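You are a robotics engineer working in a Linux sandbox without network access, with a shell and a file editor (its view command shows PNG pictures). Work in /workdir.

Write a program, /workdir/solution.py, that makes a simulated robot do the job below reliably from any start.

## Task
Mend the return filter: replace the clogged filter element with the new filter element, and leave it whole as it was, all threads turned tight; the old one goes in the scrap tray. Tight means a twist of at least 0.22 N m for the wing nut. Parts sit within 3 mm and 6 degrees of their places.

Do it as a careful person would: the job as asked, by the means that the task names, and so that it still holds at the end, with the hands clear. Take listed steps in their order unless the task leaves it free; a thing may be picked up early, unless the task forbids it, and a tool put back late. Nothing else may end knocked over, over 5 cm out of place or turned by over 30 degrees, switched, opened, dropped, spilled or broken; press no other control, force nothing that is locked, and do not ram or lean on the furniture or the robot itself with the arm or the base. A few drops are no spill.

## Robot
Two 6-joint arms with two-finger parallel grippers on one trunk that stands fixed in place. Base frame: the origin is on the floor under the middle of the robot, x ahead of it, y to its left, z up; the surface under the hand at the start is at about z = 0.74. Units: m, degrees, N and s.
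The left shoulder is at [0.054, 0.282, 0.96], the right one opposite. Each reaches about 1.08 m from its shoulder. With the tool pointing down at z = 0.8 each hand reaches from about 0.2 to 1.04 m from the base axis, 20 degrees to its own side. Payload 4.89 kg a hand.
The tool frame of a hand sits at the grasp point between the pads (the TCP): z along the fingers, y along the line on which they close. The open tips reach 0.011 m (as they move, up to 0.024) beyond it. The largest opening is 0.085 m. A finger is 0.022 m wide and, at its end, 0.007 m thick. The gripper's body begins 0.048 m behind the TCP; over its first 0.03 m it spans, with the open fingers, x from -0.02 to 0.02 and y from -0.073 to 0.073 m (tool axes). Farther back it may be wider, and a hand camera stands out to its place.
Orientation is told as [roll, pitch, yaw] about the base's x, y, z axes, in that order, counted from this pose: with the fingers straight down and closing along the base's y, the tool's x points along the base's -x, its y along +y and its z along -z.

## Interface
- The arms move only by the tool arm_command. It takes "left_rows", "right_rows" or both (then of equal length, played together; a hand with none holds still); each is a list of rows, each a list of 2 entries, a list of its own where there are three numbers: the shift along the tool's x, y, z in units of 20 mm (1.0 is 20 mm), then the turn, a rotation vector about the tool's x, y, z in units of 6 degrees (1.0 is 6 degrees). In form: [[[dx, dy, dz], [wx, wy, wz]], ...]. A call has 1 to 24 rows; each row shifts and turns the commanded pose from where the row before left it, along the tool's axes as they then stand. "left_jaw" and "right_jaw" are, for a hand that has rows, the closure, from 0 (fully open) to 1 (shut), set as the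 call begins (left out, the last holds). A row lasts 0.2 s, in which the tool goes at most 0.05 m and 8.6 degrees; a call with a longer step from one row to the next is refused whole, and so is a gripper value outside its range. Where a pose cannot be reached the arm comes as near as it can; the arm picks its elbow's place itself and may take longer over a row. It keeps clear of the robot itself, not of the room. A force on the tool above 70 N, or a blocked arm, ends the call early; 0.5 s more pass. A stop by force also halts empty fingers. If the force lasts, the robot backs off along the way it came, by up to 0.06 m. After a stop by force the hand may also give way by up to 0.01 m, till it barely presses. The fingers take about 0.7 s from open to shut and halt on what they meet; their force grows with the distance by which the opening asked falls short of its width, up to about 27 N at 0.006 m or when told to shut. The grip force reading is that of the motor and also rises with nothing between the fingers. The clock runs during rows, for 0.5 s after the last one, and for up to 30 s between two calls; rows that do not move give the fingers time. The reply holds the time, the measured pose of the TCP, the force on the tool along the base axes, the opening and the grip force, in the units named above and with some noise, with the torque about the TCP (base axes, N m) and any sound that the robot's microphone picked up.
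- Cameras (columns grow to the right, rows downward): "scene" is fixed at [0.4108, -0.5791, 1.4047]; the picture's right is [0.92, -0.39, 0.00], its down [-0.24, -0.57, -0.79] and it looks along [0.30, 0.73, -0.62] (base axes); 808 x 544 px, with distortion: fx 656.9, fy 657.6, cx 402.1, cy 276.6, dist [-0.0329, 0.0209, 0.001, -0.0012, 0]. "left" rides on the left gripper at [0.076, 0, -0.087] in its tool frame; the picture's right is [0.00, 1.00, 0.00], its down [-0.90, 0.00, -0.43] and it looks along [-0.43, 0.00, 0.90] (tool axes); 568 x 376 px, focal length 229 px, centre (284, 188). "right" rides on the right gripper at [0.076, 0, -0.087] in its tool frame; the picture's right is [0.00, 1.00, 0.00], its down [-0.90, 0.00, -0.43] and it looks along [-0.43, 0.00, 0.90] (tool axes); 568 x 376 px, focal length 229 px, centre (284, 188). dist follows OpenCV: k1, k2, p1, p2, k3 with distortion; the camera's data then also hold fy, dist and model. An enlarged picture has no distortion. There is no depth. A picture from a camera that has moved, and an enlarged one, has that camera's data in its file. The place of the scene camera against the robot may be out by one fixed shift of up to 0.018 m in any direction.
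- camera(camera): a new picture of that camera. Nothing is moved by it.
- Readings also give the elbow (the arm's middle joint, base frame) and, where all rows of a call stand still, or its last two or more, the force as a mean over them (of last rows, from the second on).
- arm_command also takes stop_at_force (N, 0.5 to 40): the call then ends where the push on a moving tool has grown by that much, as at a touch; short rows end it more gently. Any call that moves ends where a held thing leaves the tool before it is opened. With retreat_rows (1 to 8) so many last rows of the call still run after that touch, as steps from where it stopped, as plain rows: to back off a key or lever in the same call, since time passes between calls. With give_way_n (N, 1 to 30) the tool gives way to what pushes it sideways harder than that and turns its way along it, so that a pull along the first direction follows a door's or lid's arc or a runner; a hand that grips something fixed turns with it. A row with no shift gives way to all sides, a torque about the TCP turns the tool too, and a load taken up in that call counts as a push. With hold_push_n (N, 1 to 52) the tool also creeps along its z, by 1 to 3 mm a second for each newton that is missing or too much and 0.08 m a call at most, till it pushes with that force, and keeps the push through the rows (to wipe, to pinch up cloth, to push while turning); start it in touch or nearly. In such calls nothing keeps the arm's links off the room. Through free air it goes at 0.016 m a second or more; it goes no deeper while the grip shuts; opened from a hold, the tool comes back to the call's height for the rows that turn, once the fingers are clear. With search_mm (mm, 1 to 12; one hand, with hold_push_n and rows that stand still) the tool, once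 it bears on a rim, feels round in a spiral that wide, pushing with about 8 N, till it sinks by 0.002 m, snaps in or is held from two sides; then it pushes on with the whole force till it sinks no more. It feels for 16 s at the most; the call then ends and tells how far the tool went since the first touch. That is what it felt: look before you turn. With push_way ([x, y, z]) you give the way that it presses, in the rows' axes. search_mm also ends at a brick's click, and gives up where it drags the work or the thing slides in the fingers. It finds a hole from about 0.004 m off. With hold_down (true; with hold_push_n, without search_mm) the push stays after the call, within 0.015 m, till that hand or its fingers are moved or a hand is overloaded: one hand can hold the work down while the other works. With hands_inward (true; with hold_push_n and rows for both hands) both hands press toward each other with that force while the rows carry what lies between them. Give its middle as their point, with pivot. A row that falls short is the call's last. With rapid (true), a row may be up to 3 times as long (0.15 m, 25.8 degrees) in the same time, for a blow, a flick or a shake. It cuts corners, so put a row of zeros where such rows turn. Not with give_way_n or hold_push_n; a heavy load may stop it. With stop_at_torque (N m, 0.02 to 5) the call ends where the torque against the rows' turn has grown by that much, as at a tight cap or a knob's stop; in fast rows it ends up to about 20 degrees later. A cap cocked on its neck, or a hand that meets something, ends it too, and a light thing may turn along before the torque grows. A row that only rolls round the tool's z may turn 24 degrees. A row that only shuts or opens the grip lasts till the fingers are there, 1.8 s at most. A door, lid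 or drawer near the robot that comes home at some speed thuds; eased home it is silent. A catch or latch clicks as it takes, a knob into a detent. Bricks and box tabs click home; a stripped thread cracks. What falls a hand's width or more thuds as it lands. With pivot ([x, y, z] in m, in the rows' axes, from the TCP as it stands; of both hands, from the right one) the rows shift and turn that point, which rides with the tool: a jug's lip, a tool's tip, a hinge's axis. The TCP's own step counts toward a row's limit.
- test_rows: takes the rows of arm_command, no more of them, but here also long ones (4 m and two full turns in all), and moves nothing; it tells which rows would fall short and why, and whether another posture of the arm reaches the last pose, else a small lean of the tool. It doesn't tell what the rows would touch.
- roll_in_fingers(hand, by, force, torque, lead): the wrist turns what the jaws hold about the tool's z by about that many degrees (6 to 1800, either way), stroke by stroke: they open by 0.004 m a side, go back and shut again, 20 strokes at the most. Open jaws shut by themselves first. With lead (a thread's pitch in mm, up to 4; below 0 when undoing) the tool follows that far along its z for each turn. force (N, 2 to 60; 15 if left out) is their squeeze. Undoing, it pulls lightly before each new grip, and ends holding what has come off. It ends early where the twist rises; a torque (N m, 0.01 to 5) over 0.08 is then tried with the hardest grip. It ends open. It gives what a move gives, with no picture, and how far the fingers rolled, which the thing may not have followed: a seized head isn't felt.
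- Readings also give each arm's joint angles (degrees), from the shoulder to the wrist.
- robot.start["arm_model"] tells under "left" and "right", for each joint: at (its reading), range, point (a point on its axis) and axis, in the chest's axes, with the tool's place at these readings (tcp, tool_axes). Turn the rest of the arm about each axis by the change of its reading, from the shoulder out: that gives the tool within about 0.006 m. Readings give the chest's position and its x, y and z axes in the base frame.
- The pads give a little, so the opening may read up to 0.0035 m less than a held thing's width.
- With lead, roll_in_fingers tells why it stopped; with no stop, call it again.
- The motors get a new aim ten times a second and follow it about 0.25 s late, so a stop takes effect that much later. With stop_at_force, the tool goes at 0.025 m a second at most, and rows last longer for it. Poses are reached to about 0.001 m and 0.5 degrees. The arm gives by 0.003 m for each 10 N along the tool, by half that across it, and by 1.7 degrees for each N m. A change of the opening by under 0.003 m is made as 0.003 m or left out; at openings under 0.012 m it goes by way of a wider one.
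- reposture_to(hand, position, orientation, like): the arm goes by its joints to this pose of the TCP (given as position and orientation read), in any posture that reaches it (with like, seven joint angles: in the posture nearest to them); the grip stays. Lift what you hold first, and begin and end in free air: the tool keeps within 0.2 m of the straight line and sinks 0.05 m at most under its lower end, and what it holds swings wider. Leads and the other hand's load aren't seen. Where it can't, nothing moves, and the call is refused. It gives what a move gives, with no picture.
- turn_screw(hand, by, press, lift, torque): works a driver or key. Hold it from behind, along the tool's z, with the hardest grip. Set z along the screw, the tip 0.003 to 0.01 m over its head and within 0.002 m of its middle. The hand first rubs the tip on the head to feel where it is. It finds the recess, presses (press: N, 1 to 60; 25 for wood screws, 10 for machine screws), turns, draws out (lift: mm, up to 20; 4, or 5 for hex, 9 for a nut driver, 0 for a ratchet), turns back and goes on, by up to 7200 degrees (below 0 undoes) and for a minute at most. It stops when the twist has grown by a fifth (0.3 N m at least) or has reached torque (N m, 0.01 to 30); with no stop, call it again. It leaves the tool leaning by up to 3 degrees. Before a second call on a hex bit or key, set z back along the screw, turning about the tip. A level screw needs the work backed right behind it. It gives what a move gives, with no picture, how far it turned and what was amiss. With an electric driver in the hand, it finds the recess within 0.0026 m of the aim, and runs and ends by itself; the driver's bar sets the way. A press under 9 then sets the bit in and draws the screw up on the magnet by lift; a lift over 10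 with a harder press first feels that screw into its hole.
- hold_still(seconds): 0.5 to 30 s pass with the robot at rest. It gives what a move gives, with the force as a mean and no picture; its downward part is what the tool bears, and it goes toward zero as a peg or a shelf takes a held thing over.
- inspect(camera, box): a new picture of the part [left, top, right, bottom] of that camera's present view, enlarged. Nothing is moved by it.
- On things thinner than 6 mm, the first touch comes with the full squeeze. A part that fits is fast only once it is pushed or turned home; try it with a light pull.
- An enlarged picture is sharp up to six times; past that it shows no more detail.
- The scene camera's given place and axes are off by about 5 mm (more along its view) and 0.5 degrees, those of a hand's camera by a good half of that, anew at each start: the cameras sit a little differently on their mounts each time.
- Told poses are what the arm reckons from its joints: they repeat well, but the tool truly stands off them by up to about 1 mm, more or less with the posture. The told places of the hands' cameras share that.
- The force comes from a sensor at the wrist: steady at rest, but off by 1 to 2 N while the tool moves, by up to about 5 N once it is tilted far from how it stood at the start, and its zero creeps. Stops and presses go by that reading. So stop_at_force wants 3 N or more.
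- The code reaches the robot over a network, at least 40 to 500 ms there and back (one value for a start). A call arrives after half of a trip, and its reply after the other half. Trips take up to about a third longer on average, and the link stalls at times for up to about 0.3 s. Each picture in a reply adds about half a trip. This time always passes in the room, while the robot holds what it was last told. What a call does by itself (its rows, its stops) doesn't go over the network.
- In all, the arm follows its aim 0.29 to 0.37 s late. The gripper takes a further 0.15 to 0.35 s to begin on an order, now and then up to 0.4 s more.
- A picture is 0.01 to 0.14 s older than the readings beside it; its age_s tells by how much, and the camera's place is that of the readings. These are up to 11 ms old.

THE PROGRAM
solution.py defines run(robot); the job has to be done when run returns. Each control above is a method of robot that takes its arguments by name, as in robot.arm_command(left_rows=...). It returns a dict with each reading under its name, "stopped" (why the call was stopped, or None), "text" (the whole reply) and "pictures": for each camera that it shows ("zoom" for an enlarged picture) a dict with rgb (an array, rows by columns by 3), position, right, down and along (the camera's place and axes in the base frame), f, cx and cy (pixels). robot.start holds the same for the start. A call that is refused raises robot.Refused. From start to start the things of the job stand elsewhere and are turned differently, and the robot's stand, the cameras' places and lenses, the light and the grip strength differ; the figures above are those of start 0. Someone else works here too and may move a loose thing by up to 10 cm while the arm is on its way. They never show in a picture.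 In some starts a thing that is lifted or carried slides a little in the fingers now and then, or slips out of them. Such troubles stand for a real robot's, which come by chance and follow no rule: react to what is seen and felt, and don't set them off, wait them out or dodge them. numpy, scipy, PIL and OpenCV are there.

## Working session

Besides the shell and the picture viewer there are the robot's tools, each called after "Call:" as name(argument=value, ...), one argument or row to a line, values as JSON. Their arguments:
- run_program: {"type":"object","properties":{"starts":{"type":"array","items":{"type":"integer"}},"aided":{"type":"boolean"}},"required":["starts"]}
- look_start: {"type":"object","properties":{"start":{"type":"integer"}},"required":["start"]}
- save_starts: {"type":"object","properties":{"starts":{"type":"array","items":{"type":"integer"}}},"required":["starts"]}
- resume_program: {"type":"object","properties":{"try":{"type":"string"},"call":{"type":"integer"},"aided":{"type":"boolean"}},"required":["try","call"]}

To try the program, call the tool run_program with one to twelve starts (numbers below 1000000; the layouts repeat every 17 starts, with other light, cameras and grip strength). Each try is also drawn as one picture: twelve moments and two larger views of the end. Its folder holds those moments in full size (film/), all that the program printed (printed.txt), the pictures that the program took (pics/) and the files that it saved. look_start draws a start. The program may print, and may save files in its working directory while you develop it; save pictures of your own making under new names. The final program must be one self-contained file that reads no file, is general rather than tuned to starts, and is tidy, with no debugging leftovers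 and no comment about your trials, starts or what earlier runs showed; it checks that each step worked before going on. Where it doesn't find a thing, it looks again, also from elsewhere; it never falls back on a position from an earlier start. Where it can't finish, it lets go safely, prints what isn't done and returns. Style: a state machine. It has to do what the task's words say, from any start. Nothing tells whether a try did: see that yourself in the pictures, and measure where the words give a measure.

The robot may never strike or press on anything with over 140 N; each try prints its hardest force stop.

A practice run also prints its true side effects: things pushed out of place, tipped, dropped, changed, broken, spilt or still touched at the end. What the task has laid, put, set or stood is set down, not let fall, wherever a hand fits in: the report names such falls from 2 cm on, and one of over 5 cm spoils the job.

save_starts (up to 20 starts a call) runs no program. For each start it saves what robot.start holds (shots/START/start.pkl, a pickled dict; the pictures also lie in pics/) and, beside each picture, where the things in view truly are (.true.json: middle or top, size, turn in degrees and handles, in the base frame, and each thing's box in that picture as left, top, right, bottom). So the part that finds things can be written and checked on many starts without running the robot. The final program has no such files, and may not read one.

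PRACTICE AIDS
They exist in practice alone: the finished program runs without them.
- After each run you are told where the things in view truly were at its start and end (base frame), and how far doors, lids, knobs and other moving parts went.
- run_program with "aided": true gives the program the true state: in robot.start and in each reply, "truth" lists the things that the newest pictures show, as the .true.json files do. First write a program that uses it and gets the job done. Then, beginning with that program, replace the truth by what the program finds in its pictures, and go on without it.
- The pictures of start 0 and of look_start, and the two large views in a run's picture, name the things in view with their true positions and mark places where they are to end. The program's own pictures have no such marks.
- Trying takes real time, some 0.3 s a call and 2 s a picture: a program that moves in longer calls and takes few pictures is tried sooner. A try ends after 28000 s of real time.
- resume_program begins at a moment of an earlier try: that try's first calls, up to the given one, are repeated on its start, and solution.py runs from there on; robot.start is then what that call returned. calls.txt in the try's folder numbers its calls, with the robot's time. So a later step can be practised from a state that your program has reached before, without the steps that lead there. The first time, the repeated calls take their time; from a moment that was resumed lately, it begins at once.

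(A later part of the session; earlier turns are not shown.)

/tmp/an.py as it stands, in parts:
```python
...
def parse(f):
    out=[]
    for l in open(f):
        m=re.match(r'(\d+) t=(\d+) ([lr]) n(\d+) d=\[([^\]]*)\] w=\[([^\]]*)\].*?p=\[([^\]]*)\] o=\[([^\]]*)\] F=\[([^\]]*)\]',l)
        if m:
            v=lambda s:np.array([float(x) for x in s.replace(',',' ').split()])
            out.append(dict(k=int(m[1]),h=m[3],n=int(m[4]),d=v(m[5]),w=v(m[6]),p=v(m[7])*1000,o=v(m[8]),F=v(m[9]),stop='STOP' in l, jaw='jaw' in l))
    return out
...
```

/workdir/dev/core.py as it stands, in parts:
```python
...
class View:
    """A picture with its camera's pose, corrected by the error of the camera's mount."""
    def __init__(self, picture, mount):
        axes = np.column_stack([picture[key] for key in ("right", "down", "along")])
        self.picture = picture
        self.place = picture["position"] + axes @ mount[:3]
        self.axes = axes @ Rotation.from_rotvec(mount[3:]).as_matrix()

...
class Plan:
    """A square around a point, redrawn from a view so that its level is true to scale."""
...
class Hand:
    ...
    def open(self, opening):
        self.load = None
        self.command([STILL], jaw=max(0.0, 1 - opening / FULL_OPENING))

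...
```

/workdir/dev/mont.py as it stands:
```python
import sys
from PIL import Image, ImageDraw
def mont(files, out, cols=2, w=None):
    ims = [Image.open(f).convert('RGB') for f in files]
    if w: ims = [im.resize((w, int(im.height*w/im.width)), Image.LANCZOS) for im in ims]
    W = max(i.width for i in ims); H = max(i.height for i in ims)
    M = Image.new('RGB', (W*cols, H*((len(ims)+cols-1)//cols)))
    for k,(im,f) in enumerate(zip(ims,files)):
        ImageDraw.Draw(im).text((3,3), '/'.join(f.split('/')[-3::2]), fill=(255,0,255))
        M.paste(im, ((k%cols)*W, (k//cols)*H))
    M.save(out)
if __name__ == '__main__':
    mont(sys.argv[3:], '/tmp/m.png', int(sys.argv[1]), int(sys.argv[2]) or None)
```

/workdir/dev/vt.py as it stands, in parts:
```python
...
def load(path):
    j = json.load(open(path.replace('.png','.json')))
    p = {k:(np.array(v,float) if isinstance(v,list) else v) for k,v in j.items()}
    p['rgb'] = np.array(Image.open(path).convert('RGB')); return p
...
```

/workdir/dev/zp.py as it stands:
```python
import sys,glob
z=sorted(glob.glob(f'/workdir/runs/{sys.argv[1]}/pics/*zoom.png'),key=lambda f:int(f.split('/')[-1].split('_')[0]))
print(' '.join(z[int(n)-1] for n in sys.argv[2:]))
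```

```bash
cd /workdir && sed -n 844,862p runs/012_start10/log.txt | sed -E 's/ +/ /g' | cut -c1-170; grep -n 'doesn.t go down' runs/012_start10/log.txt; ls runs/012_start15/film | tr '\n' ' '
```

```text
!! SETBACK build the wing nut slipped out
>> recover
555 t=865 r n0 d=0 w=0 econds=1.50 p=[0.6632, 0.0407, 0.9283] o=[-0.2, 0.1, -47.9] F=[-0.5, 0.6, 1.2] Tz=-0.03 op=0.0 g=24.1 
556 t=866 r n1 d=[0 0 0] w=[0 0 0] ht_jaw=0.56 p=[0.6632, 0.0407, 0.9283] o=[-0.2, 0.1, -47.9] F=[-0.5, 0.6, 1.3] Tz=-0.02 op=0.0369 g=0.0 
>> locate right wing nut
557 t=868 r n3 d=[-0.2 0.1 0.3] w=[ 0. 0. -47.8] p=[0.6631, 0.0407, 0.9283] o=[-0.1, 0.1, 0.2] F=[-0.2, 0.5, 0.9] Tz=-0.01 op=0.0369 g=0.0 
558 inspect z128 [238, 119, 332, 182]
 FIT NUT z128 score=0.06 c=[0.6669 0.0487 0.751 ] dg=[3.71 7.97 0. ] tilt=0.0 T [0.685, 0.059, 0.749] [0.734, 0.763] tilt 90
559 inspect z129 [103, 5, 468, 246]
 likely_places [[0.683, 0.056], [0.685, -0.001], [0.697, -0.091], [0.747, -0.006]]
560 inspect z130 [251, 136, 345, 198]
 FIT NUT z130 score=0.24 c=[0.6826 0.0562 0.751 ] dg=[-0.16 -0.23 0. ] tilt=0.0 T [0.685, 0.059, 0.749] [0.734, 0.763] tilt 90
561 inspect z131 [203, 137, 297, 200]
 FIT NUT z131 score=0.23 c=[ 0.6882 -0.0031 0.751 ] dg=[ 3.18 -1.79 0. ] tilt=0.0 T [0.685, 0.059, 0.749] [0.734, 0.763] tilt 90
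562 inspect z132 [130, 146, 225, 209]
 FIT NUT z132 score=0.18 c=[ 0.6975 -0.0909 0.751 ] dg=[0.1 0.05 0. ] tilt=0.0 T [0.685, 0.059, 0.749] [0.734, 0.763] tilt 90
563 inspect z133 [202, 181, 297, 244]
 FIT NUT z133 score=0.15 c=[ 0.7452 -0.0072 0.751 ] dg=[-1.97 -1.39 0. ] tilt=0.0 T [0.685, 0.059, 0.749] [0.734, 0.763] tilt 90
564 t=872 r n4 d=[ 70. 0. -99.9] w=[0. 0. 0.] p=[0.5938, 0.0402, 1.0279] o=[-0.1, 0.0, 0.0] F=[0.0, 0.2, 1.0] Tz=-0.02 op=0.0369 g=0.0 
609:!! SETBACK thread the element spring doesn't go down on the stud
693:!! SETBACK thread the filter housing doesn't go down on the stud
00_0s.png 01_35s.png 02_60s.png 03_97s.png 04_140s.png 05_200s.png 06_251s.png 07_353s.png 08_489s.png 09_637s.png 10_708s.png 11_817s.png 
```

```bash
cd /workdir && python3 dev/mont.py 3 0 $(python3 dev/zp.py 012_start10 129 130 133) $(python3 dev/zp.py 012_start16 36 37 38)
```

```text
(no output)
```

View /tmp/m.png

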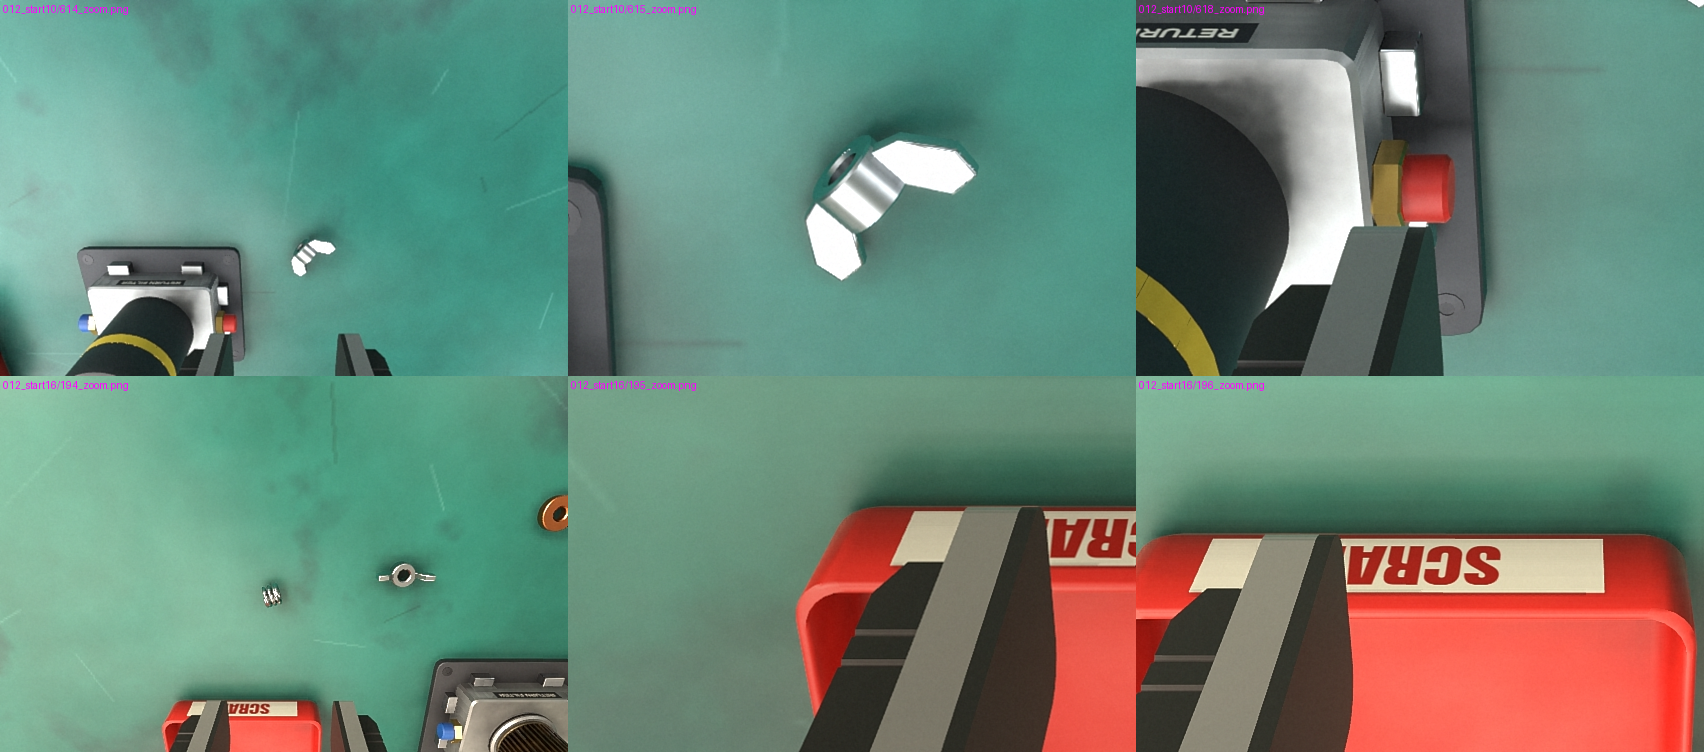

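```bash
cd /workdir && (sed -n 596,609p runs/012_start10/log.txt; sed -n 676,693p runs/012_start10/log.txt) | sed -E 's/ +/ /g; s/STOP.*/STOP/' | cut -c1-170
```

```text
 FIT SPRING z92 score=0.76 c=[ 0.5789 -0.0097 0.752 ] dg=[-1.33 0.6 0. ] tilt=0.0 T [0.579, -0.011, 0.746] [0.74, 0.752] tilt 1
393 t=605 r n7 d=[ 0. 0. -162.2] w=[0. 0. 0.] p=[0.5795, -0.0105, 0.9275] o=[0.2, -0.1, 0.1] F=[-0.4, 0.4, 0.6] Tz=-0.02 op=0.0179 g=29.7 
394 t=607 r n5 d=[-155.8 -48.2 -0.3] w=[0. 0. 0.] p=[0.7352, -0.0583, 0.9291] o=[0.2, -0.2, 0.2] F=[-0.5, 0.5, 1.2] Tz=-0.01 op=0.0179 g=29.9 
395 inspect z93 [224, 191, 347, 273]
 FIT SPRING z93 score=0.68 c=[ 0.7336 -0.0581 0.9155] dg=[-0.26 -0.44 0. ] tilt=0.0 T [0.735, -0.06, 0.909] [0.903, 0.915] tilt 0
 check_hold element spring True HOLD tool=[ 1.42 0.51 25.6 ] free: score 0.67 d=[-3.61 -0.22 2.87] tilt=-0.7
>> thread right
396 t=610 r n1 d=[-1.6 -0.8 11.2] w=[0. 0. 0.] p=[0.7369, -0.0591, 0.9179] o=[0.2, -0.2, 0.1] F=[-0.4, 0.3, 1.4] Tz=0.0 op=0.0179 g=29.7 
397 t=611 r n4 d=[0 0 0] w=[0 0 0] p=[0.7369, -0.059, 0.918] o=[0.2, -0.2, 0.1] F=[-0.4, 0.2, 1.4] Tz=0.0 op=0.0179 g=29.7 
398 t=612 r n1 d=[ 0. -0. 6.1] w=[0. 0. 0.] p=[0.7374, -0.0596, 0.9118] o=[0.2, -0.2, 0.1] F=[-0.1, 0.5, 2.0] Tz=0.0 op=0.0179 g=29.9 
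399 t=615 r n9 d=[ 0. 0. 13.1] w=[0. 0. 0.] _force=3.50 p=[0.737, -0.0591, 0.9047] o=[0.2, -0.2, 0.1] F=[-0.2, 0.5, 1.1] Tz=-0.01 op=0.0179 g=29.4 STOP
400 t=616 r n1 d=[0. 0. 1.] w=[0. 0. 0.] p=[0.7368, -0.0591, 0.9037] o=[0.2, -0.2, 0.1] F=[0.1, 0.6, 1.2] Tz=-0.01 op=0.0179 g=29.9 
401 t=618 r n4 d=[0 0 0] w=[0 0 0] p=[0.7368, -0.0591, 0.9037] o=[0.2, -0.2, 0.1] F=[0.1, 0.5, 1.3] Tz=-0.01 op=0.0179 g=29.4 
!! SETBACK thread the element spring doesn't go down on the stud
445 inspect z103 [196, 216, 374, 334]
 FIT HOUSING z103 score=0.79 c=[ 0.6203 -0.2486 0.825 ] dg=[-0.57 -0.05 0. ] tilt=0.0 T [0.62, -0.249, 0.783] [0.74, 0.825] tilt 0
446 t=685 r n7 d=[ 0. 0. -161.1] w=[0. 0. 0.] p=[0.6194, -0.2496, 0.9727] o=[0.2, -0.1, 0.1] F=[0.0, 0.7, -0.9] Tz=-0.01 op=0.0589 g=29.7 
447 t=687 r n7 d=[-115.9 191. -0.4] w=[0. 0. 0.] p=[0.736, -0.0576, 0.9756] o=[0.2, -0.2, 0.2] F=[-0.5, 0.7, -0.2] Tz=-0.01 op=0.0589 g=29.8 
448 inspect z104 [178, 192, 392, 334]
 FIT HOUSING z104 score=0.77 c=[ 0.7351 -0.058 0.9883] dg=[-0.34 -0.36 0. ] tilt=0.0 T [0.735, -0.059, 0.946] [0.903, 0.988] tilt 0
 check_hold filter housing True HOLD tool=[ 0.82 -0.31 72.3 ] free: score 0.79 d=[ 0.37 -0.36 -0.05] tilt=0.1
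>> thread right
449 t=690 r n1 d=[-0.2 -0.9 11.3] w=[0. 0. 0.] p=[0.7356, -0.0597, 0.9643] o=[0.2, -0.2, 0.1] F=[0.0, 0.7, -0.4] Tz=0.0 op=0.0589 g=30.0 
450 t=692 r n4 d=[0 0 0] w=[0 0 0] p=[0.7356, -0.0597, 0.9642] o=[0.2, -0.2, 0.1] F=[-0.2, 0.8, -0.5] Tz=0.0 op=0.0589 g=29.7 
451 t=693 r n1 d=[-0.3 0.6 6. ] w=[0. 0. 0.] p=[0.7364, -0.0581, 0.958] o=[0.2, -0.2, 0.1] F=[0.4, 0.5, -0.2] Tz=0.01 op=0.0589 g=29.8 
452 t=695 r n9 d=[ 0. 0. 12.9] w=[0. 0. 0.] _force=3.50 p=[0.7365, -0.0583, 0.9454] o=[0.2, -0.2, 0.1] F=[-0.4, 0.8, -0.2] Tz=-0.01 op=0.0589 g=29.5 
453 t=701 r n24 d=[ 0. 0. 69.6] w=[0. 0. 0.] _force=3.50 p=[0.7373, -0.0581, 0.8753] o=[0.2, -0.2, 0.1] F=[-0.2, 0.5, -0.5] Tz=0.0 op=0.0589 g=29.7 
454 t=703 r n6 d=[ 0. 0. 17.4] w=[0. 0. 0.] _force=3.50 p=[0.7369, -0.0581, 0.8688] o=[0.2, -0.2, 0.1] F=[0.1, 0.6, -0.3] Tz=-0.02 op=0.0589 g=29.6 STOP
455 t=704 r n4 d=[ 0. 0. 10.5] w=[0. 0. 0.] _force=3.50 p=[0.7368, -0.0582, 0.8688] o=[0.2, -0.2, 0.1] F=[0.1, 0.9, -0.4] Tz=-0.01 op=0.0589 g=29.7 STOP
456 t=705 r n1 d=[0. 0. 1.] w=[0. 0. 0.] p=[0.7369, -0.0583, 0.8681] o=[0.2, -0.2, 0.1] F=[0.0, 0.6, -0.6] Tz=-0.01 op=0.0589 g=30.0 
457 t=706 r n4 d=[0 0 0] w=[0 0 0] p=[0.7369, -0.0583, 0.8681] o=[0.2, -0.2, 0.1] F=[0.1, 0.7, -0.3] Tz=-0.01 op=0.0589 g=29.0 
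!! SETBACK thread the filter housing doesn't go down on the stud
```

```bash
cd /workdir && cat > /tmp/an2.py <<'EOF'
import sys; sys.path.insert(0,'/tmp')
from an import *
np.set_printoptions(precision=2,suppress=True)
R=[]
for s in (0,1,2,3,5,6,9,10,15,16):
  for h in 'lr':
    L=[c for c in parse(f'runs/012_start{s}/log.txt') if c['h']==h]
    for z,a,b in zip(L,L[1:],L[2:]):
        if b['stop'] or a['stop'] or abs(b['w']).sum()>0.3 or abs(a['o'][2])>1 or b['jaw']: continue
        R.append(np.concatenate([b['d']*[-1,1,-1],b['p']-a['p'],a['d']*[-1,1,-1],(a['p']-z['p'])]))
R=np.array(R); d,r,pd,pr=R[:,:3],R[:,3:6],R[:,6:9],R[:,9:]
lat=np.abs(d[:,:2]).max(1); plat=np.abs(pd[:,:2]).max(1)
def show(n,m): print(n,m.sum(),'err sd',(r-d)[m].std(0),'mean',(r-d)[m].mean(0))
show('still after lateral',(np.abs(d).max(1)==0)&(plat>5))
show('still after small',(np.abs(d).max(1)==0)&(plat<=5))
show('down after big lateral',(lat<0.05)&(d[:,2]<-3)&(plat>5))
show('down after down+small lat',(lat<0.05)&(d[:,2]<-3)&(plat<2)&(plat>0.1)&(pd[:,2]<-3))
show('down after pure down',(lat<0.05)&(d[:,2]<-3)&(plat<0.05)&(pd[:,2]<-3))
for k in (0,1):
  for lo,hi in ((0,0.15),(0.15,.4),(.4,.8),(.8,1.5),(1.5,4)):
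    for nm,mm in (('down',d[:,2]<-3),('level',np.abs(d[:,2])<1.5)):
        m=(np.abs(d[:,k])>=lo)&(np.abs(d[:,k])<hi)&(lat<5)&mm&(np.abs(d).max(1)>0)&(plat<5)
        if m.sum()>4: x=r[m,k]*np.sign(d[m,k]+1e-9); print('xy'[k],lo,hi,nm,m.sum(),'cmd %.2f resp %.2f sd %.2f'%(np.abs(d[m,k]).mean(),x.mean(),(x-np.abs(d[m,k])).std()))
EOF
python3 /tmp/an2.py
```

```text
still after lateral 11 err sd [0.1  0.31 0.38] mean [ 0.06 -0.05  0.05]
still after small 73 err sd [0.09 0.13 0.19] mean [-0.    0.03 -0.05]
down after big lateral 7 err sd [0.33 0.32 0.67] mean [0.23 0.01 0.  ]
down after down+small lat 33 err sd [0.26 0.28 0.53] mean [0.07 0.08 0.06]
down after pure down 58 err sd [0.28 0.21 0.44] mean [ 0.04  0.04 -0.23]
x 0 0.15 down 353 cmd 0.04 resp 0.10 sd 0.33
x 0 0.15 level 19 cmd 0.05 resp 0.06 sd 0.31
x 0.15 0.4 down 109 cmd 0.24 resp 0.37 sd 0.41
x 0.15 0.4 level 23 cmd 0.23 resp 0.17 sd 0.42
x 0.4 0.8 down 57 cmd 0.51 resp 0.61 sd 0.51
x 0.4 0.8 level 31 cmd 0.52 resp 0.39 sd 0.43
x 0.8 1.5 down 20 cmd 0.99 resp 1.09 sd 0.34
x 0.8 1.5 level 15 cmd 1.03 resp 0.95 sd 0.36
y 0 0.15 down 357 cmd 0.04 resp 0.09 sd 0.31
y 0 0.15 level 17 cmd 0.05 resp 0.09 sd 0.22
y 0.15 0.4 down 110 cmd 0.23 resp 0.34 sd 0.41
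y 0.15 0.4 level 27 cmd 0.24 resp 0.19 sd 0.33
y 0.4 0.8 down 54 cmd 0.51 resp 0.67 sd 0.49
y 0.4 0.8 level 32 cmd 0.52 resp 0.49 sd 0.43
y 0.8 1.5 down 18 cmd 0.87 resp 0.93 sd 0.32
y 0.8 1.5 level 13 cmd 1.08 resp 1.02 sd 0.27
```

```bash
cd /workdir && cat > /tmp/fx.py <<'EOF'
import sys; sys.path.insert(0,'/tmp')
from sp import *
import json
fs=sorted(glob.glob('/workdir/runs/012_start10/pics/*_right.png'))+sorted(glob.glob('/workdir/runs/012_start10/pics/*_left.png'))
for f in fs: print(f.split('/')[-1],json.load(open(f.replace('.png','.json')))['position'])
ims=[]
for f in (fs[1],fs[2]):
    v=View(vt.load(f),np.zeros(6)); c=np.array([0.735,-0.06,0.744])
    pl=Plan(v,c,0.32,0.0008); im=pl.rgb.clip(0,255).astype('u1').copy()
    for k in range(-6,7):
        q=int(pl.middle+k*0.05/pl.cell); im[q,::6]=255; im[::6,q]=255
    ims.append(im)
cv2.imwrite('/tmp/m.png',np.hstack(ims)[...,::-1])
EOF
python3 /tmp/fx.py | head -5; cd runs; for s in 0 1 2 3 5 6 9 10 15 16; do grep -A4 '>> locate' 012_start$s/log.txt | grep 'FIT' | grep 'score=0.[0-3]' | head -3 | sed -E "s/ +/ /g; s/^/$s/" | cut -c1-150; done
```

```text
000_right.png [0.4986, -0.2509, 1.2234]
007_right.png [0.6435, -0.2194, 1.1863]
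131_right.png [0.5797, -0.1666, 1.0193]
150_right.png [0.5777, 0.07, 1.0143]
172_right.png [0.5791, -0.2507, 1.0595]
0 FIT HOUSING z110 score=0.06 c=[ 0.5599 -0.0658 0.825 ] dg=[-10.48 4.26 0. ] tilt=0.0 T [0.547, -0.123, 0.783] [0.74, 0.825] tilt 0
2 FIT NUT z24 score=0.00 c=[0.6964 0.1482 0.751 ] dg=[-13.84 -1.95 0. ] tilt=0.0 T [0.75, 0.113, 0.749] [0.74, 0.759] tilt 0
2 FIT BYPASS z69 score=0.00 c=[0.7875 0.2685 0.748 ] dg=[-13.91 -1.39 0. ] tilt=0.0 T [0.842, 0.185, 0.744] [0.74, 0.748] tilt 0
9 FIT ELEM z58 score=0.04 c=[0.7784 0.2882 0.784 ] dg=[-10.9 -0.14 0. ] tilt=0.0 T [0.71, 0.247, 0.762] [0.74, 0.784] tilt 0
10 FIT NUT z128 score=0.06 c=[0.6669 0.0487 0.751 ] dg=[3.71 7.97 0. ] tilt=0.0 T [0.685, 0.059, 0.749] [0.734, 0.763] tilt 90
10 FIT NUT z158 score=0.06 c=[0.6631 0.0525 0.751 ] dg=[-0.05 11.84 0. ] tilt=0.0 T [0.685, 0.059, 0.749] [0.734, 0.763] tilt 90
10 FIT NUT z188 score=0.07 c=[0.6674 0.0483 0.751 ] dg=[4.22 7.56 0. ] tilt=0.0 T [0.685, 0.059, 0.749] [0.734, 0.763] tilt 90
15 FIT MAGNET z73 score=0.13 c=[0.8475 0.0669 0.748 ] dg=[-7.81 4.89 0. ] tilt=0.0 T [-0.145, 1.651, 0.016] [0.0, 0.032] tilt 90
15 FIT MAGNET z95 score=0.13 c=[0.8455 0.0633 0.748 ] dg=[-9.84 1.34 0. ] tilt=0.0 T [-0.342, 1.912, 0.016] [-0.001, 0.033] tilt 90
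15 FIT MAGNET z115 score=0.13 c=[0.8456 0.0629 0.748 ] dg=[-9.66 0.93 0. ] tilt=0.0 T [-0.342, 1.912, 0.016] [-0.001, 0.033] tilt 90
16 FIT SPRING z35 score=0.29 c=[ 0.7206 -0.2575 0.752 ] dg=[-10.05 -7.72 0. ] tilt=0.0 T [0.725, -0.26, 0.749] [0.739, 0.759] tilt 90
16 FIT BYPASS z78 score=0.04 c=[ 0.7565 -0.1448 0.748 ] dg=[ 6.53 -10.74 0. ] tilt=0.0 T [0.789, -0.207, 0.744] [0.74, 0.748] tilt 0
16 FIT SPRING z92 score=0.26 c=[ 0.7219 -0.2572 0.752 ] dg=[-8.75 -7.4 0. ] tilt=0.0 T [0.725, -0.26, 0.749] [0.739, 0.759] tilt 90
```

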